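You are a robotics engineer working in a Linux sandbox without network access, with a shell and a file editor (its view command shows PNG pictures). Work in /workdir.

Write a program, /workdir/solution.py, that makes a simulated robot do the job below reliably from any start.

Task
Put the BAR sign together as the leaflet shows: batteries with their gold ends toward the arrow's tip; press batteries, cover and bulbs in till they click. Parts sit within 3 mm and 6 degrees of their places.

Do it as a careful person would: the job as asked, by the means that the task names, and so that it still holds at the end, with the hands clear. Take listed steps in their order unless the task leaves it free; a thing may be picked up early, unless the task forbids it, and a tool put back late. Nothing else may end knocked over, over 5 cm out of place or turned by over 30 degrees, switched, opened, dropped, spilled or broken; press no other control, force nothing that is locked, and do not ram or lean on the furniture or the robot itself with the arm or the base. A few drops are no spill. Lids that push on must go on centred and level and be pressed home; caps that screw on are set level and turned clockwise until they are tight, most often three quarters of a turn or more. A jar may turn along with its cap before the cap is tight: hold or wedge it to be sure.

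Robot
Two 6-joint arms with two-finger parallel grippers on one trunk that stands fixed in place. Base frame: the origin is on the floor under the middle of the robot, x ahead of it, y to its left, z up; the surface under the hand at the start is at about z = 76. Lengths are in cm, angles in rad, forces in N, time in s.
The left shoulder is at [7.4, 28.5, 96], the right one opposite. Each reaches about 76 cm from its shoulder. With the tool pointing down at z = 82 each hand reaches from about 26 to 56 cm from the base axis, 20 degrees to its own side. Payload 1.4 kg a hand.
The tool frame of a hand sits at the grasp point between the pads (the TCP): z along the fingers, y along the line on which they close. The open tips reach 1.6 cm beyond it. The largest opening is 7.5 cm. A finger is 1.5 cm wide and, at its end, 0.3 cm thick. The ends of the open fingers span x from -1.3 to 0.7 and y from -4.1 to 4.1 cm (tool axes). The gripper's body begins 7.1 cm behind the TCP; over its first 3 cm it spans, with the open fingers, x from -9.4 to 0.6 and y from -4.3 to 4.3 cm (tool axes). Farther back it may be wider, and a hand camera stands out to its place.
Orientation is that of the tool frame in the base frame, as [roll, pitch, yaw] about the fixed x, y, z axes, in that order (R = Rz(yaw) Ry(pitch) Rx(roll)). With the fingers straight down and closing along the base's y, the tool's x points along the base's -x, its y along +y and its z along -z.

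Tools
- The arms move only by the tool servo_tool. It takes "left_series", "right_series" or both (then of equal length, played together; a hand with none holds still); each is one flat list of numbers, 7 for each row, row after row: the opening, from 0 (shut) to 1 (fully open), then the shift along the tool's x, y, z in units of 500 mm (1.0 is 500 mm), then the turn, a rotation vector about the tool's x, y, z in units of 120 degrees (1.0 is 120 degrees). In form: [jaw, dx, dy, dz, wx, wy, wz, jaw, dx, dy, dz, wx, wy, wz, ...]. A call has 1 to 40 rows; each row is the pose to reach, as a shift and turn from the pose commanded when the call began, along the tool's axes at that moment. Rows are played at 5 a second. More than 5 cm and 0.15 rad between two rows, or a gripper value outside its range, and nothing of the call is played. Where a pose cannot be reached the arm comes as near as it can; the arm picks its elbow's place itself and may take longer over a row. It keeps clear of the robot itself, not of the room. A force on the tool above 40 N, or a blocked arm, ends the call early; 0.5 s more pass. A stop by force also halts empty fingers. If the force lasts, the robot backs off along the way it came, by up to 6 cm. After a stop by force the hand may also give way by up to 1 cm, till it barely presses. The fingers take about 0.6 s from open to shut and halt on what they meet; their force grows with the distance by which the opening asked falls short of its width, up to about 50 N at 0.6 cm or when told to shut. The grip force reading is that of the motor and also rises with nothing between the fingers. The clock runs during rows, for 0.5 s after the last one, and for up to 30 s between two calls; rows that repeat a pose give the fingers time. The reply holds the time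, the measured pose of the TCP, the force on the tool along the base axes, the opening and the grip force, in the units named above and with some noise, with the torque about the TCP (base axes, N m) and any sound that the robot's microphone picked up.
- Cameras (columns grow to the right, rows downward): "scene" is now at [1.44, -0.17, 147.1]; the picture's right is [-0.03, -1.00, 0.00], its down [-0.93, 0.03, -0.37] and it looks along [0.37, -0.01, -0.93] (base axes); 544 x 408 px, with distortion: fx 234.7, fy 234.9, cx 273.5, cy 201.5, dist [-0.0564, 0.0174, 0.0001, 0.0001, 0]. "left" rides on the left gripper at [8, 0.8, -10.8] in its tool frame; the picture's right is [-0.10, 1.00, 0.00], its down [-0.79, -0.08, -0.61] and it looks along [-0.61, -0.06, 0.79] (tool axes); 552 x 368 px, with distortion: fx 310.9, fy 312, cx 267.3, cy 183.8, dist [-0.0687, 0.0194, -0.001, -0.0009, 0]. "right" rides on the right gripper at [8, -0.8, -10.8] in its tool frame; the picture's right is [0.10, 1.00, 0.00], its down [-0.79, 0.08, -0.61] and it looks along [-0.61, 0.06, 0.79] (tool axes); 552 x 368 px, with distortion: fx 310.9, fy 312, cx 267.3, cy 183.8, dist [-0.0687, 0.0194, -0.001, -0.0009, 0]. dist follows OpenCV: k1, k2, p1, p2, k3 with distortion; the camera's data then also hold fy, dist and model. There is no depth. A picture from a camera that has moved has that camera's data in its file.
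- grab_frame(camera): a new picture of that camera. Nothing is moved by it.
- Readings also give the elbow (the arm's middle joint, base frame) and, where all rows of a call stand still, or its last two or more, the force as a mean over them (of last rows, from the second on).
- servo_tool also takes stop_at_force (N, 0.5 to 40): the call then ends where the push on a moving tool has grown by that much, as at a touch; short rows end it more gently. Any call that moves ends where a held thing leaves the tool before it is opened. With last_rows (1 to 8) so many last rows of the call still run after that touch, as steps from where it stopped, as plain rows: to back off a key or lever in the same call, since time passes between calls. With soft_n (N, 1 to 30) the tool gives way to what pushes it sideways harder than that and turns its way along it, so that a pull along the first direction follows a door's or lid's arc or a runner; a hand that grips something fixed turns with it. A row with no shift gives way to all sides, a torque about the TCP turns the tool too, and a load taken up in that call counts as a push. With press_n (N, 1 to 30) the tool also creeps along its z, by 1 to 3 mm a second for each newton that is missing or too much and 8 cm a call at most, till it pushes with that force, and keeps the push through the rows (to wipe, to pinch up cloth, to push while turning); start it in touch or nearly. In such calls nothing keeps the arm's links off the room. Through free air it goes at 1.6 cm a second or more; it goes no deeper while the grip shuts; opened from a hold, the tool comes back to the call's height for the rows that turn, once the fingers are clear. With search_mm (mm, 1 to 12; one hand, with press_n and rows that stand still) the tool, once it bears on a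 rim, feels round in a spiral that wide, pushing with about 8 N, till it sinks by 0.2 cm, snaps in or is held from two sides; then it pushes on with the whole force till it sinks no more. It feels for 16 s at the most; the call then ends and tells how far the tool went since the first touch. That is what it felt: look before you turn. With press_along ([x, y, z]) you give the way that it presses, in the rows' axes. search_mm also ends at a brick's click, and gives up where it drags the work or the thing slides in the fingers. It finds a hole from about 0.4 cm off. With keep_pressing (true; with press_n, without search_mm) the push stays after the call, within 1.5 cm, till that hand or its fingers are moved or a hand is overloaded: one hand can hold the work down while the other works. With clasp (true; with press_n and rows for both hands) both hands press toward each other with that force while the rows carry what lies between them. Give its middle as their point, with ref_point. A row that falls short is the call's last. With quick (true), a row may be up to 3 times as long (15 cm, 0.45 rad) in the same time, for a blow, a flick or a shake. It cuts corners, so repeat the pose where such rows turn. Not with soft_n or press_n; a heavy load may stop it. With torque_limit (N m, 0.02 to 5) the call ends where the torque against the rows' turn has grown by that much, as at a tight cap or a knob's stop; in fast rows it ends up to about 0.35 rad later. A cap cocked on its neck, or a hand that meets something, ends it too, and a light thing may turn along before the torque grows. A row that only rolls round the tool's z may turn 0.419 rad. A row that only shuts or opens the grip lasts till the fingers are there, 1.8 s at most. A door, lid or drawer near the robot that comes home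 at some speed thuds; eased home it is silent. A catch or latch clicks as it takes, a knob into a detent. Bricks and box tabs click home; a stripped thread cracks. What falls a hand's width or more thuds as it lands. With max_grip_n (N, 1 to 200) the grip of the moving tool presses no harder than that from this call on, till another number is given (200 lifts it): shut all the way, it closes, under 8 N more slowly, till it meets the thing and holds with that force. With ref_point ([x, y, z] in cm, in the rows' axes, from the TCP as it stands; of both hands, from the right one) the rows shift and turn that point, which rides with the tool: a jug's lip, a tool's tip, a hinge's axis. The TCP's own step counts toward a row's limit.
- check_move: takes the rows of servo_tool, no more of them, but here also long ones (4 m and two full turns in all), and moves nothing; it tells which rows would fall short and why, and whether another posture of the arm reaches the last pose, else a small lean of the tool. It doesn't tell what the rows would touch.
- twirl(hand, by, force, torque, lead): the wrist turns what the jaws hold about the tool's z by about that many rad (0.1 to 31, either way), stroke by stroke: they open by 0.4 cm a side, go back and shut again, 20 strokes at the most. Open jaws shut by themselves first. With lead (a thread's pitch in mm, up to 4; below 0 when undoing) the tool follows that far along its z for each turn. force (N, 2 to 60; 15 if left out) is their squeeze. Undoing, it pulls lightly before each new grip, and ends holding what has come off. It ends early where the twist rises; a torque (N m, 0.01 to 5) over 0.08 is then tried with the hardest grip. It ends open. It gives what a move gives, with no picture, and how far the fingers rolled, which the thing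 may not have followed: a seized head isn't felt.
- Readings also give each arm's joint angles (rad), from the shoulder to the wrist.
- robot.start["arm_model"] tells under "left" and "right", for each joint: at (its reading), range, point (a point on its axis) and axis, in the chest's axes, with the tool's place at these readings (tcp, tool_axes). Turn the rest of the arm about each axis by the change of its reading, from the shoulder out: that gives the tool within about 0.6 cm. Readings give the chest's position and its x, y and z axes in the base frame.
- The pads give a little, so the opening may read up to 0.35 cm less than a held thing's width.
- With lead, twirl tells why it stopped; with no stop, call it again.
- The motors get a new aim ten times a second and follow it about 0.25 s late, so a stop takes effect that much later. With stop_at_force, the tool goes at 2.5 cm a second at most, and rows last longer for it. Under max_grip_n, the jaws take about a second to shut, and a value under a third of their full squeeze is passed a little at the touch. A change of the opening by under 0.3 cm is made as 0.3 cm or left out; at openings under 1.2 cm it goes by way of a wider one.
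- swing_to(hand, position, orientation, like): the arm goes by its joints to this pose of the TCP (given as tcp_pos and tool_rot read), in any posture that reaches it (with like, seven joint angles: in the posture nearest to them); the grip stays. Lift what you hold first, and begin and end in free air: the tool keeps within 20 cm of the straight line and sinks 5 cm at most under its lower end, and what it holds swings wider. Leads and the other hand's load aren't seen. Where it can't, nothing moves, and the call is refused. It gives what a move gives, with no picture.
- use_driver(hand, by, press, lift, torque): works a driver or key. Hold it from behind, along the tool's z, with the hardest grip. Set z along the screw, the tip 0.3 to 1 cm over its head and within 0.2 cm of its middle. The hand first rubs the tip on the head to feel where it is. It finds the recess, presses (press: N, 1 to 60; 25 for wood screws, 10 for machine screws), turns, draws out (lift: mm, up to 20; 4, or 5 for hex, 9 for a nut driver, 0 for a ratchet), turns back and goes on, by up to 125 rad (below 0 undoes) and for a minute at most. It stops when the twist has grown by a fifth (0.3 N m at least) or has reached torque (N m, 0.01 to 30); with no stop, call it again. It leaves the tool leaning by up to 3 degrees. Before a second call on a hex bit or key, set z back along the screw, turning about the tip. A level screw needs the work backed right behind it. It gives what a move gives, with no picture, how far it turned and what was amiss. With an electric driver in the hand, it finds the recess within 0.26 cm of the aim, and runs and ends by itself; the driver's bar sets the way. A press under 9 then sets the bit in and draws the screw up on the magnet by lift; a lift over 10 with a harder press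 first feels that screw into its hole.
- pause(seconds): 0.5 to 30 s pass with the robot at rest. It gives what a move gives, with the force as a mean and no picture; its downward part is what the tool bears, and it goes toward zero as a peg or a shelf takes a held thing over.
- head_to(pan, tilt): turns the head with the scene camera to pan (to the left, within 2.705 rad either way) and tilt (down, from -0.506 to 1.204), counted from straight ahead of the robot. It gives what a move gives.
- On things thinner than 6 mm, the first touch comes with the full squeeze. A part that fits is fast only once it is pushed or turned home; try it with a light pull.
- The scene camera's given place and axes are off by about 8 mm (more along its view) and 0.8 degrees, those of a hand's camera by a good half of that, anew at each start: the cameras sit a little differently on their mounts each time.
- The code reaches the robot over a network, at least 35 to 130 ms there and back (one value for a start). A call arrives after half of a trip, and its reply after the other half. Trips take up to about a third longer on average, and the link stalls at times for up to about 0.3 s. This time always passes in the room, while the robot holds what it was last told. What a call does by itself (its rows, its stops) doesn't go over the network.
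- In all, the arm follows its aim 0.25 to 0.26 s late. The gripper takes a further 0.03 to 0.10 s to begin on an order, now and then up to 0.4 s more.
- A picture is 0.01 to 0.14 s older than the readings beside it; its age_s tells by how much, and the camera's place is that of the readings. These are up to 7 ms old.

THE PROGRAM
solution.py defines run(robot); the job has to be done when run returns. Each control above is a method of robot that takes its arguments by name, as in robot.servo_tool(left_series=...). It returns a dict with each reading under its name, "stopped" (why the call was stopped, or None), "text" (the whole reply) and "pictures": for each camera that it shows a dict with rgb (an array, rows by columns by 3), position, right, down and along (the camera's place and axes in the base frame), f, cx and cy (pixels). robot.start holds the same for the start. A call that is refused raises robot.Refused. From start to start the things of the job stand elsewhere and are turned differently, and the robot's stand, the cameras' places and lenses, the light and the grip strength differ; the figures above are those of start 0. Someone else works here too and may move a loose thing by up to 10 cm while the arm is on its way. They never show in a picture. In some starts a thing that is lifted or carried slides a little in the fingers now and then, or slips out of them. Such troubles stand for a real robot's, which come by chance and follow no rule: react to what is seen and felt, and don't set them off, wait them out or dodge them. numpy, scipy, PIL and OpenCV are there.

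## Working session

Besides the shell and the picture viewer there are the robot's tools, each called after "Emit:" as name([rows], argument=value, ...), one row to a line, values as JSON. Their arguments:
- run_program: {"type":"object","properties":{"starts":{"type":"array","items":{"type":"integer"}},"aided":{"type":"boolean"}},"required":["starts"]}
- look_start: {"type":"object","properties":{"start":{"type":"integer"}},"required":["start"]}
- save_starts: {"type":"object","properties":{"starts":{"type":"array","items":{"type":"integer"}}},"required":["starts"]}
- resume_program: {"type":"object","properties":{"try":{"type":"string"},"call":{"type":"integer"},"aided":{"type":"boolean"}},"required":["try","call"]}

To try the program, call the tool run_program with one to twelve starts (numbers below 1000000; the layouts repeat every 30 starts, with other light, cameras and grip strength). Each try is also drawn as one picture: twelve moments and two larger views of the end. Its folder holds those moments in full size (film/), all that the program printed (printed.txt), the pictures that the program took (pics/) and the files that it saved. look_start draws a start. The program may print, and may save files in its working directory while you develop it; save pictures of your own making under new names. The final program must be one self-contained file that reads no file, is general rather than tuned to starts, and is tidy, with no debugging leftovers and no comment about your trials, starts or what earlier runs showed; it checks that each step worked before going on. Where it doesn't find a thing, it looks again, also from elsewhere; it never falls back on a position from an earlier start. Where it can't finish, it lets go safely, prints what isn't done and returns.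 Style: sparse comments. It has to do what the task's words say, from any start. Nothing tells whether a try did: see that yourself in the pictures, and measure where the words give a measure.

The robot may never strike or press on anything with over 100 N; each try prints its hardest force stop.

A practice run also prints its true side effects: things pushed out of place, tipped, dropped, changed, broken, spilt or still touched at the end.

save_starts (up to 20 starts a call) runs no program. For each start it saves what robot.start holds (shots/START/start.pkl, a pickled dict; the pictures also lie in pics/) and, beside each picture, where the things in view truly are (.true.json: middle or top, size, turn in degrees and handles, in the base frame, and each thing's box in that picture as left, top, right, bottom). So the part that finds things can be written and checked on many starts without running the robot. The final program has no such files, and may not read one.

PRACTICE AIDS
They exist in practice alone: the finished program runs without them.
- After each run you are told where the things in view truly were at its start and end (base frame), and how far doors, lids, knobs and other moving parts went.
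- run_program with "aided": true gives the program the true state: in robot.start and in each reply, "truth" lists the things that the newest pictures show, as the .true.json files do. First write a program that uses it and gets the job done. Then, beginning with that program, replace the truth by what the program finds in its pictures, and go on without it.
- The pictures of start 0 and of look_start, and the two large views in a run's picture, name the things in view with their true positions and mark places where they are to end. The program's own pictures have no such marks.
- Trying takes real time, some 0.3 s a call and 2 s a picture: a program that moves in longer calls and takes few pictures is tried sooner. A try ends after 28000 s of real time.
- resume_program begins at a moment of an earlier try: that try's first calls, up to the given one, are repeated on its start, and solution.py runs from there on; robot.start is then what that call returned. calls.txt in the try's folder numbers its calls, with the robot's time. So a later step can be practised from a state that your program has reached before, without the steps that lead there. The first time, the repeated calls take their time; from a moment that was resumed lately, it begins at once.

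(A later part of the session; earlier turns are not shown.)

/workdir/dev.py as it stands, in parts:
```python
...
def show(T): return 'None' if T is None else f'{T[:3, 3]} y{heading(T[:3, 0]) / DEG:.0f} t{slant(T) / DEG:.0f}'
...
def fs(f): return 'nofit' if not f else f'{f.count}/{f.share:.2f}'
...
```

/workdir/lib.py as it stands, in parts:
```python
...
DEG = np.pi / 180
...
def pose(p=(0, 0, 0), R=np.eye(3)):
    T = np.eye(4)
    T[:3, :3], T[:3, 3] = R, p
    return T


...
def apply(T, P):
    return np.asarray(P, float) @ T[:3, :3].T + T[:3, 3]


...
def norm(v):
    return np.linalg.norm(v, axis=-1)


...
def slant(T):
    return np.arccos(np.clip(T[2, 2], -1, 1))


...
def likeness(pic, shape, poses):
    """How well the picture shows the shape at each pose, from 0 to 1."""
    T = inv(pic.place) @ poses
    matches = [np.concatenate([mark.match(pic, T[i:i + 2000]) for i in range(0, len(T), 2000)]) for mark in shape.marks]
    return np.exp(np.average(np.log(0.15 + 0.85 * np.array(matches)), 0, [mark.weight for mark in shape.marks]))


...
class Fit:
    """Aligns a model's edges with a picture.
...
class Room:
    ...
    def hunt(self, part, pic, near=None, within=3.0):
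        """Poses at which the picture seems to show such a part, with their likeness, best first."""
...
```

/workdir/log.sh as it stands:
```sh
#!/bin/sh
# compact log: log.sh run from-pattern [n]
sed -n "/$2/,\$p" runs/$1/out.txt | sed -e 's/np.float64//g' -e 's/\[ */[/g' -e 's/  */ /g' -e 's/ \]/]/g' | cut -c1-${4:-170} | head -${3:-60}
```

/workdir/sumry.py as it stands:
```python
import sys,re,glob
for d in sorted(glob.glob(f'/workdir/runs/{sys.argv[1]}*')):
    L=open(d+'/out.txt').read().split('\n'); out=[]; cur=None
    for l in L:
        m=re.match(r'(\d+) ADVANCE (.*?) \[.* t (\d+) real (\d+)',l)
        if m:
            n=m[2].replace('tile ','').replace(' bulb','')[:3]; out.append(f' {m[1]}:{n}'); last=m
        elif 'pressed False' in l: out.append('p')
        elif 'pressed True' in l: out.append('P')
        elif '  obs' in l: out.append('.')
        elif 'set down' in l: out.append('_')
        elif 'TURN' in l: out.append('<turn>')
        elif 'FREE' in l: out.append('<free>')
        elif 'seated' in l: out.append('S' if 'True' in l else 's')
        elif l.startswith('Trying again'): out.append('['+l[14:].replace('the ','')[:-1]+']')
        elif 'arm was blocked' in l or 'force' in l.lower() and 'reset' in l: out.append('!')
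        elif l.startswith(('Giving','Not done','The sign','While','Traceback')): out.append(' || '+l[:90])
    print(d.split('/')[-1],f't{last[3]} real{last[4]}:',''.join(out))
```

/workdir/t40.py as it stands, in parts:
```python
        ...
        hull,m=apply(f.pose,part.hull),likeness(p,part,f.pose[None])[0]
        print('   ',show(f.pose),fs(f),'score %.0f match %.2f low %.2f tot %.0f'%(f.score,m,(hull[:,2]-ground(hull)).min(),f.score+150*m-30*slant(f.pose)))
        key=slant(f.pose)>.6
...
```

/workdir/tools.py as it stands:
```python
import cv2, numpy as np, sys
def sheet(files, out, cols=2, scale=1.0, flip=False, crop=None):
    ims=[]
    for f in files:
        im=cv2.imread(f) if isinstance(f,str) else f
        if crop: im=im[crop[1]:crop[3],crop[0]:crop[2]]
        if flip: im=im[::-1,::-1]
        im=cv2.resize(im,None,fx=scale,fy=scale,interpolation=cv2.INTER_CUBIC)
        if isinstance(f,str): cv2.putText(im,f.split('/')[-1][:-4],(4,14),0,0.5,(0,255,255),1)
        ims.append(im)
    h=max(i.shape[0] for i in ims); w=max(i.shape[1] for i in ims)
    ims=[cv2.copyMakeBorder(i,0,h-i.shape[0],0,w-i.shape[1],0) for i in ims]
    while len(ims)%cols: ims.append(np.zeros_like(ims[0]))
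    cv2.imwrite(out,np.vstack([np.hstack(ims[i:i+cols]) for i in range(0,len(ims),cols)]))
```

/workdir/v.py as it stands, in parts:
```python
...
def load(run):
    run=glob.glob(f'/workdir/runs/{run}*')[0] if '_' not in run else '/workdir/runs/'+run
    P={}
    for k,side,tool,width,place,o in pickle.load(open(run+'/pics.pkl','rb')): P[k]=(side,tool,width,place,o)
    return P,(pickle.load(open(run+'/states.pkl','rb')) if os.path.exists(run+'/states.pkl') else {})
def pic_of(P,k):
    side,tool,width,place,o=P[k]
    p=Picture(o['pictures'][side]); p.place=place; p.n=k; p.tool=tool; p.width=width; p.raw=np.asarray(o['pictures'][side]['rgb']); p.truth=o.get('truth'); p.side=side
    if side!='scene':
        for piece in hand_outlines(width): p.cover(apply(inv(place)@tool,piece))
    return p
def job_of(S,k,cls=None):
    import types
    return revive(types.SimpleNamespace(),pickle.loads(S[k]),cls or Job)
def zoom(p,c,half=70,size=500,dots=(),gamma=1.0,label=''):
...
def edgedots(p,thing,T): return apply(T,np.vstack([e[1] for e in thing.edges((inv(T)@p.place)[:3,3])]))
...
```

Emit:
run_program(starts=[0,1,4,9,11,13], aided=true)

```text
start 0: the program ran to its end; ended at 861 s after 470 calls; force stops 0; side effects: none; picture: runs/028_start0/film.png
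truly, at the start (base frame, cm): cream letter tile middle [55.3, -35.4, 78.2], turned -96.0 degrees; yellow letter tile middle [55.9, -28.0, 78.2], turned 111.0 degrees; teal letter tile middle [62.1, -19.5, 78.2], turned -81.0 degrees; yellow globe bulb middle [43.9, -21.5, 79.9], turned -90.0 degrees; yellow globe bulb middle [49.7, -21.5, 79.9], turned -90.0 degrees; white globe bulb middle [43.9, -33.5, 79.9], turned -90.0 degrees; white globe bulb middle [49.7, -33.5, 79.9], turned -90.0 degrees; yellow globe bulb middle [49.7, -27.5, 79.9], turned -90.0 degrees; yellow globe bulb middle [49.7, -39.5, 79.9], turned -90.0 degrees; white globe bulb middle [43.9, -39.5, 79.9], turned -90.0 degrees; yellow globe bulb middle [43.9, -27.5, 79.9], turned -90.0 degrees; battery middle [34.9, 18.8, 76.7], turned 135.0 degrees; battery middle [38.9, 25.5, 77.4], turned -179.0 degrees; battery cover middle [66.0, -41.2, 78.2], turned 9.0 degrees; blunt pencil middle [42.5, -65.1, 76.4], turned -91.0 degrees; blunt pencil middle [44.7, -65.1, 76.4], turned -90.0 degrees
truly, at the end (base frame, cm): cream letter tile middle [55.9, 20.9, 80.0], turned -90.0 degrees; yellow letter tile middle [55.9, 15.5, 80.0], turned -90.0 degrees; teal letter tile middle [55.9, 10.1, 80.0], turned -90.0 degrees; yellow globe bulb middle [62.0, 5.5, 81.2], turned -27.0 degrees; yellow globe bulb middle [56.0, 0.1, 81.2], turned -74.0 degrees; white globe bulb middle [61.0, 15.1, 81.2], turned 1.0 degrees; white globe bulb middle [51.0, 15.1, 81.2], turned -14.0 degrees; yellow globe bulb middle [50.0, 5.5, 81.2], turned -44.0 degrees; yellow globe bulb middle [51.0, 23.6, 81.2], turned 17.0 degrees; white globe bulb middle [56.0, 4.9, 81.2], turned 0.0 degrees; yellow globe bulb middle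 [61.0, 23.6, 81.2], turned -14.0 degrees; battery cover middle [56.0, 28.4, 80.1], turned 90.0 degrees; teal t-shirt middle [29.1, 68.9, 79.1], its own corners (two of the hem, then the upper outer ends) [[25.9, 67.8, 76.9], [28.5, 67.1, 76.1], [34.9, 60.3, 76.1], [26.4, 78.9, 76.2]], the middle of its top edge [33.5, 70.6, 76.2], 21% lying open; blunt pencil middle [42.5, -65.1, 76.4], turned -91.0 degrees; blunt pencil middle [44.7, -65.1, 76.4], turned -90.0 degrees; folded booklet middle [51.0, 58.0, 76.1], turned 5.0 degrees
truly, parts that move: coin tube rack slides from 0 (shut) to 40 (open) mm: -0 at the start, -0 to -0 on the way, -0 at the end; coin sorter crank turns from 0 (shut) to 360 (open) degrees: -0 at the start, -0 to -0 on the way, -0 at the end

start 1: the program ran to its end; ended at 974 s after 520 calls; force stops 0; side effects: none; picture: runs/028_start1/film.png
truly, at the start (base frame, cm): cream letter tile middle [64.0, -18.9, 78.2], turned -102.0 degrees; yellow letter tile middle [72.0, -14.2, 78.2], turned 94.0 degrees; teal letter tile middle [63.6, -32.8, 78.2], turned 106.0 degrees; yellow globe bulb middle [48.9, -16.5, 79.9], turned -90.0 degrees; yellow globe bulb middle [54.7, -16.5, 79.9], turned -90.0 degrees; white globe bulb middle [48.9, -28.5, 79.9], turned -90.0 degrees; white globe bulb middle [54.7, -28.5, 79.9], turned -90.0 degrees; yellow globe bulb middle [54.7, -22.5, 79.9], turned -90.0 degrees; yellow globe bulb middle [54.7, -34.5, 79.9], turned -90.0 degrees; white globe bulb middle [48.9, -34.5, 79.9], turned -90.0 degrees; yellow globe bulb middle [48.9, -22.5, 79.9], turned -90.0 degrees; battery middle [42.7, 15.1, 76.7], turned -28.0 degrees; battery middle [45.5, 30.6, 77.9], turned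 145.0 degrees; battery cover middle [76.8, -33.9, 77.9], turned 85.0 degrees; blunt pencil middle [47.5, -60.1, 76.4], turned -91.0 degrees; blunt pencil middle [49.7, -60.1, 76.4], turned -90.0 degrees
truly, at the end (base frame, cm): cream letter tile middle [60.8, 25.8, 80.0], turned -90.0 degrees; yellow letter tile middle [60.8, 20.5, 80.0], turned -90.0 degrees; teal letter tile middle [60.8, 15.1, 80.0], turned -90.0 degrees; yellow globe bulb middle [55.9, 28.5, 81.2], turned -42.0 degrees; yellow globe bulb middle [65.9, 28.5, 81.2], turned -13.0 degrees; white globe bulb middle [65.9, 20.0, 81.2], turned -30.0 degrees; white globe bulb middle [55.9, 20.0, 81.2], turned -31.0 degrees; yellow globe bulb middle [60.8, 5.0, 81.2], turned -45.0 degrees; yellow globe bulb middle [54.8, 10.5, 81.2], turned -59.0 degrees; white globe bulb middle [60.8, 9.8, 81.2], turned 151.0 degrees; yellow globe bulb middle [66.8, 10.4, 81.2], turned 136.0 degrees; battery cover middle [60.9, 33.3, 80.1], turned 90.0 degrees; teal t-shirt middle [34.1, 73.9, 79.1], its own corners (two of the hem, then the upper outer ends) [[30.9, 72.8, 76.9], [33.5, 72.1, 76.1], [39.9, 65.3, 76.1], [31.4, 83.9, 76.2]], the middle of its top edge [38.5, 75.6, 76.2], 21% lying open; blunt pencil middle [47.5, -60.1, 76.4], turned -91.0 degrees; blunt pencil middle [49.7, -60.1, 76.4], turned -90.0 degrees; top right desk drawer middle [35.5, -52.0, 59.5], slid to 0.0 (shut 0.0, open 29.7)
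truly, parts that move: coin tube rack slides from 0 (shut) to 40 (open) mm: -0 at the start, -0 to -0 on the way, -0 at the end; coin sorter crank turns from 0 (shut) to 360 (open) degrees: -0 at the start, -0 to -0 on the way, -0 at the end; top right desk drawer slides from 0 (shut) to 297 (open) mm: 0 at the start, 0 to 0 on the way, 0 at the end

start 4: the program ran to its end; ended at 880 s after 504 calls; force stops 0; side effects: none; picture: runs/028_start4/film.png
truly, at the start (base frame, cm): cream letter tile middle [57.1, -20.1, 78.2], turned -66.0 degrees; yellow letter tile middle [58.2, -30.6, 78.2], turned 88.0 degrees; teal letter tile middle [57.5, -43.5, 78.2], turned 173.0 degrees; yellow globe bulb middle [43.9, -21.5, 79.9], turned -90.0 degrees; yellow globe bulb middle [49.7, -21.5, 79.9], turned -90.0 degrees; white globe bulb middle [43.9, -33.5, 79.9], turned -90.0 degrees; white globe bulb middle [49.7, -33.5, 79.9], turned -90.0 degrees; yellow globe bulb middle [49.7, -27.5, 79.9], turned -90.0 degrees; yellow globe bulb middle [49.7, -39.5, 79.9], turned -90.0 degrees; white globe bulb middle [43.9, -39.5, 79.9], turned -90.0 degrees; yellow globe bulb middle [43.9, -27.5, 79.9], turned -90.0 degrees; battery middle [42.2, 10.6, 77.9], turned -99.0 degrees; battery middle [40.7, 29.3, 77.9], turned -168.0 degrees; battery cover middle [71.0, -39.7, 78.2], turned 59.0 degrees; blunt pencil middle [42.5, -65.1, 76.4], turned -91.0 degrees; arrow sign middle [56.0, 14.9, 78.8], turned -90.0 degrees
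truly, at the end (base frame, cm): cream letter tile middle [55.9, 20.9, 80.0], turned -90.0 degrees; yellow letter tile middle [55.9, 15.5, 80.0], turned -90.0 degrees; teal letter tile middle [55.9, 10.1, 80.0], turned -90.0 degrees; yellow globe bulb middle [61.9, 5.5, 81.2], turned -29.0 degrees; yellow globe bulb middle [55.9, 0.1, 81.2], turned -76.0 degrees; white globe bulb middle [60.9, 15.1, 81.2], turned -28.0 degrees; white globe bulb middle [50.9, 15.1, 81.2], turned -73.0 degrees; yellow globe bulb middle [49.9, 5.5, 81.2], turned -45.0 degrees; yellow globe bulb middle [50.8, 23.6, 81.2], turned -60.0 degrees; white globe bulb middle [55.9, 4.9, 81.2], turned 16.0 degrees; yellow globe bulb middle [60.8, 23.6, 81.2], turned -15.0 degrees; battery cover middle [55.8, 28.4, 80.1], turned 90.0 degrees; teal t-shirt middle [29.1, 68.9, 79.1], its own corners (two of the hem, then the upper outer ends) [[25.9, 67.8, 76.9], [28.5, 67.2, 76.1], [34.9, 60.3, 76.1], [26.4, 78.9, 76.2]], the middle of its top edge [33.4, 70.6, 76.2], 21% lying open; blunt pencil middle [42.5, -65.1, 76.4], turned -91.0 degrees; blunt pencil middle [44.7, -65.1, 76.4], turned -90.0 degrees; folded booklet middle [51.0, 58.0, 76.1], turned 5.0 degrees
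truly, parts that move: coin tube rack slides from 0 (shut) to 40 (open) mm: -0 at the start, -0 to -0 on the way, 0 at the end; coin sorter crank turns from 0 (shut) to 360 (open) degrees: -0 at the start, -0 to -0 on the way, 0 at the end

start 9: the program ran to its end; ended at 848 s after 465 calls; force stops 0; side effects: none; picture: runs/028_start9/film.png
truly, at the start (base frame, cm): cream letter tile middle [61.0, -46.9, 78.2], turned -85.0 degrees; yellow letter tile middle [71.0, -31.0, 78.2], turned -90.0 degrees; teal letter tile middle [63.9, -29.9, 78.2], turned -4.0 degrees; yellow globe bulb middle [48.9, -26.5, 79.9], turned -90.0 degrees; yellow globe bulb middle [54.7, -26.5, 79.9], turned -90.0 degrees; white globe bulb middle [48.9, -38.5, 79.9], turned -90.0 degrees; white globe bulb middle [54.7, -38.5, 79.9], turned -90.0 degrees; yellow globe bulb middle [54.7, -32.5, 79.9], turned -90.0 degrees; yellow globe bulb middle [54.7, -44.5, 79.9], turned -90.0 degrees; white globe bulb middle [48.9, -44.5, 79.9], turned -90.0 degrees; yellow globe bulb middle [48.9, -32.5, 79.9], turned -90.0 degrees; battery middle [42.2, 10.7, 76.7], turned 141.0 degrees; battery middle [40.1, 20.9, 76.7], turned 145.0 degrees; battery cover middle [70.2, -40.6, 78.2], turned 36.0 degrees; arrow sign middle [61.0, 9.9, 78.8], turned -90.0 degrees; green project board middle [60.5, -10.5, 77.5], turned -90.0 degrees
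truly, at the end (base frame, cm): cream letter tile middle [61.0, 15.7, 80.0], turned -90.0 degrees; yellow letter tile middle [61.0, 10.3, 80.0], turned -90.0 degrees; teal letter tile middle [61.0, 4.9, 80.0], turned -90.0 degrees; yellow globe bulb middle [67.0, 0.3, 81.2], turned -14.0 degrees; yellow globe bulb middle [61.1, -5.2, 81.2], turned -76.0 degrees; white globe bulb middle [66.0, 9.9, 81.2], turned 46.0 degrees; white globe bulb middle [56.0, 9.8, 81.2], turned -29.0 degrees; yellow globe bulb middle [55.0, 0.2, 81.2], turned -59.0 degrees; yellow globe bulb middle [56.0, 18.3, 81.2], turned -44.0 degrees; white globe bulb middle [61.0, -0.4, 81.2], turned -14.0 degrees; yellow globe bulb middle [66.0, 18.4, 81.2], turned -44.0 degrees; battery cover middle [61.0, 23.1, 80.1], turned 90.0 degrees; teal t-shirt middle [34.1, 63.9, 79.1], its own corners (two of the hem, then the upper outer ends) [[30.9, 62.8, 76.9], [33.5, 62.1, 76.1], [39.9, 55.3, 76.1], [31.4, 73.9, 76.2]], the middle of its top edge [38.5, 65.6, 76.2], 21% lying open; folded booklet middle [56.0, 53.0, 76.1], turned 5.0 degrees; blunt pencil middle [47.5, -70.1, 76.4], turned -91.0 degrees; top left desk drawer middle [35.5, 59.6, 59.5], slid to 0.0 (shut 0.0, open 29.7)
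truly, parts that move: coin tube rack slides from 0 (shut) to 40 (open) mm: -0 at the start, -0 to -0 on the way, -0 at the end; coin sorter crank turns from 0 (shut) to 360 (open) degrees: -0 at the start, -0 to -0 on the way, -0 at the end; top left desk drawer slides from 0 (shut) to 297 (open) mm: 0 at the start, 0 to 0 on the way, 0 at the end

start 11: the program ran to its end; ended at 934 s after 501 calls; force stops 0; side effects: none; picture: runs/028_start11/film.png
truly, at the start (base frame, cm): cream letter tile middle [60.6, -32.2, 78.2], turned -66.0 degrees; yellow letter tile middle [70.8, -17.4, 78.2], turned -7.0 degrees; teal letter tile middle [62.6, -40.3, 77.9], turned -20.0 degrees; yellow globe bulb middle [48.9, -16.5, 79.9], turned -90.0 degrees; yellow globe bulb middle [54.7, -16.5, 79.9], turned -90.0 degrees; white globe bulb middle [48.9, -28.5, 79.9], turned -90.0 degrees; white globe bulb middle [54.7, -28.5, 79.9], turned -90.0 degrees; yellow globe bulb middle [54.7, -22.5, 79.9], turned -90.0 degrees; yellow globe bulb middle [54.7, -34.5, 79.9], turned -90.0 degrees; white globe bulb middle [48.9, -34.5, 79.9], turned -90.0 degrees; yellow globe bulb middle [48.9, -22.5, 79.9], turned -90.0 degrees; battery middle [41.8, 23.4, 76.7], turned -139.0 degrees; battery middle [40.6, 28.1, 76.7], turned 50.0 degrees; battery cover middle [69.9, -26.8, 78.2], turned -17.0 degrees; blunt pencil middle [47.5, -60.1, 76.4], turned -91.0 degrees; blunt pencil middle [49.7, -60.1, 76.4], turned -90.0 degrees
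truly, at the end (base frame, cm): cream letter tile middle [60.9, 26.0, 80.0], turned -91.0 degrees; yellow letter tile middle [60.9, 20.6, 80.0], turned -90.0 degrees; teal letter tile middle [60.9, 15.2, 80.0], turned -90.0 degrees; yellow globe bulb middle [66.8, 10.6, 81.2], turned -45.0 degrees; yellow globe bulb middle [60.8, 5.2, 81.2], turned -62.0 degrees; white globe bulb middle [65.9, 20.2, 81.2], turned 17.0 degrees; white globe bulb middle [55.9, 20.2, 81.2], turned 1.0 degrees; yellow globe bulb middle [54.8, 10.7, 81.2], turned -45.0 degrees; yellow globe bulb middle [55.9, 28.7, 81.2], turned -59.0 degrees; white globe bulb middle [60.8, 10.0, 81.2], turned -178.0 degrees; yellow globe bulb middle [65.9, 28.7, 81.2], turned -28.0 degrees; battery cover middle [60.9, 33.5, 80.1], turned 90.0 degrees; teal t-shirt middle [34.1, 73.9, 79.1], its own corners (two of the hem, then the upper outer ends) [[30.9, 72.8, 76.9], [33.5, 72.2, 76.1], [39.9, 65.3, 76.1], [31.4, 83.9, 76.2]], the middle of its top edge [38.4, 75.6, 76.2], 21% lying open; blunt pencil middle [47.5, -60.1, 76.4], turned -91.0 degrees; blunt pencil middle [49.7, -60.1, 76.4], turned -90.0 degrees; top right desk drawer middle [35.5, -52.0, 59.5], slid to 0.0 (shut 0.0, open 29.7)
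truly, parts that move: coin tube rack slides from 0 (shut) to 40 (open) mm: -0 at the start, -0 to -0 on the way, -0 at the end; coin sorter crank turns from 0 (shut) to 360 (open) degrees: -0 at the start, -0 to -0 on the way, -0 at the end; top right desk drawer slides from 0 (shut) to 297 (open) mm: 0 at the start, 0 to 0 on the way, 0 at the end

start 13: the program ran to its end; ended at 938 s after 498 calls; force stops 0; side effects: none; picture: runs/028_start13/film.png
truly, at the start (base frame, cm): cream letter tile middle [58.8, -19.8, 78.2], turned 132.0 degrees; yellow letter tile middle [67.2, -31.0, 78.2], turned -88.0 degrees; teal letter tile middle [46.0, -44.9, 77.9], turned 90.0 degrees; yellow globe bulb middle [43.9, -21.5, 79.9], turned -90.0 degrees; yellow globe bulb middle [49.7, -21.5, 79.9], turned -90.0 degrees; white globe bulb middle [43.9, -33.5, 79.9], turned -90.0 degrees; white globe bulb middle [49.7, -33.5, 79.9], turned -90.0 degrees; yellow globe bulb middle [49.7, -27.5, 79.9], turned -90.0 degrees; yellow globe bulb middle [49.7, -39.5, 79.9], turned -90.0 degrees; white globe bulb middle [43.9, -39.5, 79.9], turned -90.0 degrees; yellow globe bulb middle [43.9, -27.5, 79.9], turned -90.0 degrees; battery middle [41.9, 12.0, 77.9], turned -108.0 degrees; battery middle [37.9, 28.1, 76.7], turned -129.0 degrees; battery cover middle [65.0, -41.2, 78.2], turned -6.0 degrees; blunt pencil middle [42.5, -65.1, 76.4], turned -91.0 degrees; blunt pencil middle [44.7, -65.1, 76.4], turned -90.0 degrees
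truly, at the end (base frame, cm): cream letter tile middle [55.9, 20.8, 80.0], turned -90.0 degrees; yellow letter tile middle [55.9, 15.4, 80.0], turned -90.0 degrees; teal letter tile middle [55.9, 10.0, 80.0], turned -90.0 degrees; yellow globe bulb middle [61.9, 5.4, 81.2], turned -30.0 degrees; yellow globe bulb middle [55.9, 0.0, 81.2], turned -76.0 degrees; white globe bulb middle [60.9, 15.0, 81.2], turned 155.0 degrees; white globe bulb middle [50.9, 15.0, 81.2], turned -167.0 degrees; yellow globe bulb middle [49.9, 5.4, 81.2], turned -44.0 degrees; yellow globe bulb middle [50.9, 23.5, 81.2], turned -168.0 degrees; white globe bulb middle [55.9, 4.8, 81.2], turned 1.0 degrees; yellow globe bulb middle [60.9, 23.5, 81.2], turned -15.0 degrees; battery cover middle [55.9, 28.3, 80.1], turned 90.0 degrees; teal t-shirt middle [29.1, 68.9, 79.1], its own corners (two of the hem, then the upper outer ends) [[25.9, 67.8, 76.9], [28.5, 67.1, 76.1], [34.9, 60.3, 76.1], [26.4, 78.9, 76.2]], the middle of its top edge [33.5, 70.6, 76.2], 21% lying open; blunt pencil middle [42.5, -65.1, 76.4], turned -91.0 degrees; blunt pencil middle [44.7, -65.1, 76.4], turned -90.0 degrees; folded booklet middle [51.0, 58.0, 76.1], turned 5.0 degrees
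truly, parts that move: coin tube rack slides from 0 (shut) to 40 (open) mm: -0 at the start, -0 to -0 on the way, -0 at the end; coin sorter crank turns from 0 (shut) to 360 (open) degrees: -0 at the start, -0 to -0 on the way, -0 at the end
```

```bash
cd /workdir && python3 sumry.py 028 | cut -c1-620; grep -h AUDIT runs/028_*/out.txt
```

```text
028_start0 t819 real1008:  30:bat...P 57:bat...P 77:cov_ 100:cov...P 121:B_ 138:B...S 157:A_ 172:A...S 191:R_ 206:R...S 225:whi_ 242:whi...P 263:whi...P 286:whi_ 302:whi...P 323:yel...P 348:yel_ 365:yel...P 386:yel...P 409:yel...P 431:yel_ 447:yel...P || The sign is assembled.
028_start1 t923 real1110:  30:bat...P 55:bat...P 74:cov<free>_ 93:cov_ 107:cov...P 130:B_ 149:B...S 168:A_ 183:A.......S 212:R_ 227:R...S 246:whi_ 263:whi...P 284:whi_ 302:whi....P 325:whi_ 342:whi...P 363:yel 369:yel_ 387:yel...P 408:yel_ 425:yel...P 446:yel...P 471:yel...P 493:yel<free><turn>[yellow bulb cannot be gripped] 495:yel...P || The sign is assembled.
028_start11 t892 real1121:  30:bat....P 58:bat....P 80:cov_ 103:cov...P 124:B_ 139:B...S 158:A_ 173:A....S 194:R_ 209:R...S 228:whi_ 245:whi...P 266:whi_ 286:whi...P 307:whi_ 324:whi...P 345:yel...P 371:yel_ 388:yel....P 411:yel...P 438:yel...P 462:yel_ 478:yel...P || The sign is assembled.
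028_start13 t893 real1102:  30:bat...P 55:bat...P 75:cov_ 94:cov[cover is not where it was] 99:cov...P 121:B_ 140:B....S 161:A_ 176:A.....S 201:R_ 218:R...S 237:whi_ 255:whi...P 276:whi...P 299:whi_ 316:whi.......P 349:yel...P 374:yel_ 391:yel...P 412:yel...P 435:yel...P 457:yel_ 475:yel...P || The sign is assembled.
028_start4 t840 real1040:  31:bat...P 54:bat...P 76:cov[a finger met something] 90:cov[a finger met something] 105:cov_ 126:cov...P 147:B_ 164:B...S 183:A_ 198:A...S 217:R_ 232:R...S 251:whi_ 268:whi.....P 295:whi...P 318:whi_ 334:whi...P 356:yel...P 381:yel_ 398:yel...P 420:yel...P 443:yel...P 465:yel_ 481:yel...P || The sign is assembled.
028_start9 t806 real975:  31:bat...P 57:bat...P 77:cov_ 100:cov...P 121:B_ 136:B...S 155:A_ 170:A...S 189:R_ 204:R...S 223:whi_ 240:whi...P 261:whi...P 284:whi_ 300:whi...P 321:yel...P 344:yel_ 360:yel...P 381:yel...P 404:yel...P 426:yel_ 442:yel...P || The sign is assembled.
470 AUDIT [0.4  0.4  0.87 0.92 0.73 0.85 0.94 0.91 0.94 0.88 0.92 0.94 0.94 0.75]
520 AUDIT [0.46 0.4  0.83 0.9  0.74 0.83 0.95 0.87 0.94 0.88 0.9  0.91 0.93 0.92]
501 AUDIT [0.4  0.48 0.85 0.91 0.78 0.86 0.92 0.9  0.95 0.88 0.86 0.94 0.94 0.97]
498 AUDIT [0.4  0.4  0.85 0.91 0.76 0.86 0.91 0.93 0.95 0.94 0.89 0.95 0.93 0.94]
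504 AUDIT [0.4  0.4  0.88 0.94 0.82 0.9  0.97 0.96 0.93 0.98 0.96 0.96 0.98 0.97]
465 AUDIT [0.4  0.4  0.86 0.89 0.74 0.86 0.97 0.97 0.94 0.98 0.97 0.97 0.98 0.96]
```

View /workdir/runs/028_start9/film.png

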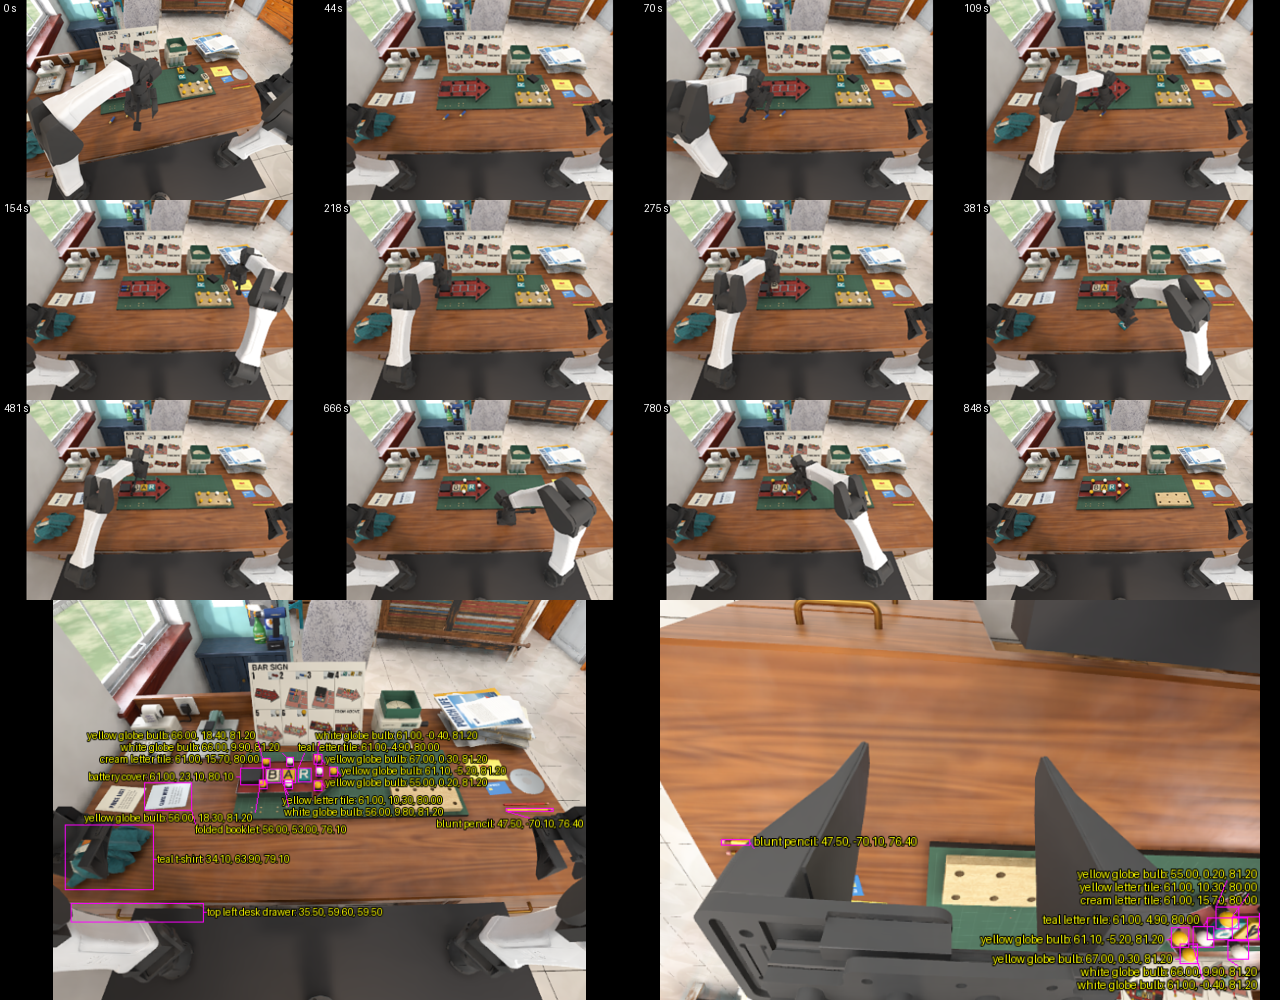

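```bash
cd /workdir && ./log.sh 028_start1 '^363 ADV' 14 150; echo ...; ./log.sh 028_start1 '^493 ADV' 14 150; echo; ./log.sh 028_start4 '^76 ADV' 40 170 | grep -v "tile\|board"
```

```text
363 ADVANCE yellow bulb [9.6 6.] t 660 real 828
366 spot yellow bulb 48/0.92 [48.57 -15.6 80.69] y-64 t1 T[48.9, -16.5, 79.9] y-90 t0
366 plan yellow bulb 9.6 left tilt 45 span 2.5 direct True
369 spot yellow bulb 45/0.62 [49.14 -15.84 81.05] y-4 t76 T[48.9, -16.5, 79.9] y-90 t0
369 ADVANCE yellow bulb [9.6 6.] t 683 real 844
369 plan yellow bulb None
372 spot yellow bulb 49/0.94 [48.56 -21.62 80.69] y-56 t0 T[48.9, -22.5, 79.9] y-90 t0
372 plan yellow bulb 15.3 right tilt 0 span 2.5 direct False
374 spot yellow bulb 50/1.00 [48.59 -21.52 80.67] y0 t1 T[48.9, -22.5, 79.9] y-90 t0
375 landed [-0.03 -0.03 0.09]
378 held 37/0.84 d[0.13 -0.01 -0.14] [0.1 -0.2 -0.] w2.38 at [-0.05 -0.01 0.55]
378 set down 
381 held 37/0.84 d[0.01 0.01 0.02] [-0.4 -0.2 -0.] w2.38 at [-0.04 -0. 0.57]
387 spot yellow bulb 54/0.93 [34.22 -11.82 79.1] y-10 t1 T[34.5, -12.8, 78.0] y90 t0
...
493 ADVANCE yellow bulb [-8.5 -5.] t 915 real 1103
493 plan yellow bulb None
493 FREE yellow bulb
493 TURN yellow bulb
Trying again: the yellow bulb cannot be gripped.
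493 REVIEW
495 board [60.22 0.51 77.2] y-90 t0 sign [60.44 21.2 77.2] y-90 t0
495 ADVANCE yellow bulb [-8.5 -5.] t 923 real 1110
497 spot yellow bulb 50/0.96 [48.55 -15.5 80.67] y-71 t1 T[48.9, -16.5, 79.9] y-90 t0
497 plan yellow bulb 7.5 left tilt 40 span 2.5 direct True
500 spot yellow bulb 56/0.93 [48.95 -15.76 81.1] y-96 t1 T[48.9, -16.5, 79.9] y-90 t0
501 landed [-0.08 0.05 0.04]
504 held 44/0.88 d[-0.18 -0. -0.36] [2.4 3.3 1.6] w2.34 at [-0.43 -0. 0.32]
506 obs [-0.11 0.02 3.54] [-0.2 0. 0.] sign 359/0.84 held 46/0.92 d[0.05 0.01 -0.1] [0.2 -0.1 -0.5] w2.34 T[55.7, 28.6, 84.8] y-42 t3

76 ADVANCE cover [-13.27 0.] t 124 real 181
79 spot cover 80/0.98 [72.45 -41.09 78.44] y-121 t15 T[71.0, -39.7, 78.2] y59 t15
83 plan cover 19.4 right tilt 46 span 7.0 direct False
85 spot cover 73/0.89 [72.04 -40.55 78.96] y-121 t15 T[71.0, -39.7, 78.2] y59 t15
87 landed [0.66 -0.28 2.38]
Trying again: a finger met something.
88 REVIEW
90 ADVANCE cover [-13.27 0.] t 156 real 215
92 spot cover 81/0.99 [72.58 -41.3 78.34] y59 t16 T[71.0, -39.7, 78.2] y59 t15
96 plan cover 24.2 right tilt 46 span 7.0 direct False
98 spot cover 76/0.93 [72.02 -40.35 78.99] y59 t15 T[71.0, -39.7, 78.2] y59 t15
100 spot cover 75/0.91 [72.34 -40.55 78.88] y62 t15 T[71.0, -39.7, 78.2] y59 t15
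102 landed [0.74 -0.31 2.11]
Trying again: a finger met something.
103 REVIEW
105 ADVANCE cover [-13.27 0.] t 184 real 244
107 spot cover 82/1.00 [72.58 -41.28 78.32] y-121 t16 T[71.0, -39.7, 78.2] y59 t15
111 plan cover 26.8 right tilt 46 span 7.0 direct False
113 spot cover 67/0.82 [72.33 -40.81 78.47] y-119 t20 T[71.0, -39.7, 78.2] y59 t15
115 landed [0.08 -0.19 -0.23]
118 held 38/0.70 d[-0.11 -0.01 -0.15] [10.1 -5.3 6.6] w6.67 at [-0.49 -0.01 2.31]
118 set down 
120 held 43/0.73 d[0.36 -0.14 -1.13] [-0. -13.7 0.3] w6.67 at [-0.13 -0.16 1.17]
126 spot cover 82/1.00 [38.15 9.96 77.27] y-80 t1 T[36.7, 11.8, 77.0] y100 t0
126 ADVANCE cover [-13.27 0.] t 224 real 301
126 plan cover 2.7 left tilt 14 span 6.7 direct True
129 spot cover 79/0.96 [37.99 10.01 77.29] y-80 t1 T[36.7, 11.8, 77.0] y100 t0
130 landed [0.07 0.02 0.02]
133 held 53/0.95 d[0.03 0. -0.01] [0.6 0.4 0.2] w6.6 at [0.35 0. 1.53]
135 obs [-0.15 -0.13 3.47] [-0.3 -0.2 0.3] sign 217/0.96 held 49/0.88 d[0. 0.01 0.] [0. -0.1 0.] w6.6 T[55.8, 28.2, 83.5] y90 t1
137 obs [0. 0.01 1.93] [-0.1 0.3 -0.] sign 201/0.95 held 51/0.91 d[0. 0. -0.02] [0.1 0.1 0.2] w6.6 T[56.0, 28.3, 82.0] y90 t1
140 obs [-0.04 0.03 0.17] [0.4 -0. 0.3] sign 202/0.90 held 54/0.98 d[0.01 0.01 -0.02] [-0.3 -0.4 -0.3] w6.6 T[55.9, 28.3, 80.2] y90 t1
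```

```bash
cd /workdir && cat > t45.py <<'E'
from v import *
P,S=load('028_start1')
ims=[]
for k in (366,369):
    p=pic_of(P,k); job=job_of(S,k)
    part=min((q for q in job.loose if q.name=='yellow bulb' and q.pose is not None),key=lambda q:norm(q.pose[:2,3]-(48.6,-15.6)))
    near=part.pose; within=1.5
    screens, ground, reaches = job.screens(part), job.ground(*job.loose), [7, 5, 3, 2, 2]
    H=job.hunt(part,p,near,within)
    print(k,part.sure,show(near),[ (round(float(l),2),round(slant(T)/DEG)) for l,T in H])
    best={}
    for g in [near]+[g for _,g in H]:
        f=Fit(p,g,part.edges,part.spread,reaches,screens)
        hull,m=apply(f.pose,part.hull),likeness(p,part,f.pose[None])[0]
        if k==369: print('   ',show(f.pose),fs(f),'score %.0f match %.2f low %.2f'%(f.score,m,(hull[:,2]-ground(hull)).min()))
        key=slant(f.pose)>.6
        if key not in best or f.score>best[key].score: best[key]=f
    ims.append(zoom(p,near[:3,3],80,400,[(edgedots(p,part,f.pose),(0,0,255) if key else (0,255,0)) for key,f in best.items()]))
P,S=load('028_start4')
for k in (85,113):
    p=pic_of(P,k); ims.append(zoom(p,(72,-40.5,78.9),150,400))
cv2.imwrite('v/a.png',np.hstack(ims))
E
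python3 t45.py
```

```text
366 False [ 48.74 -15.57  80.77] y-90 t0 [(0.94, 0), (0.9, 76), (0.89, 76), (0.86, 76), (0.85, 76), (0.84, 76), (0.77, 76), (0.76, 76)]
369 True [ 49.14 -15.84  81.05] y-4 t76 [(0.89, 76), (0.88, 76), (0.86, 76), (0.84, 76), (0.84, 76), (0.84, 76), (0.77, 76), (0.77, 76)]
    [ 48.82 -15.51  81.25] y-2 t76 46/0.64 score 17 match 0.79 low 0.90
    [ 48.87 -15.56  81.21] y3 t75 48/0.67 score 22 match 0.85 low 0.87
    [ 49.35 -16.06  80.89] y-101 t75 30/0.42 score -18 match 0.88 low 0.49
    [ 49.81 -16.57  80.55] y8 t76 31/0.43 score -12 match 0.88 low 0.21
    [ 49.05 -15.77  80.22] y-49 t77 22/0.32 score -25 match 0.79 low -0.11
    [ 48.99 -15.68  80.25] y-50 t74 21/0.31 score -28 match 0.78 low -0.18
    [ 48.34 -15.31  80.5 ] y-43 t76 10/0.15 score -48 match 0.78 low 0.17
    [ 49.41 -16.1   80.88] y83 t76 40/0.59 score 2 match 0.75 low 0.52
    [ 49.76 -16.56  80.57] y176 t76 28/0.42 score -12 match 0.77 low 0.21
```

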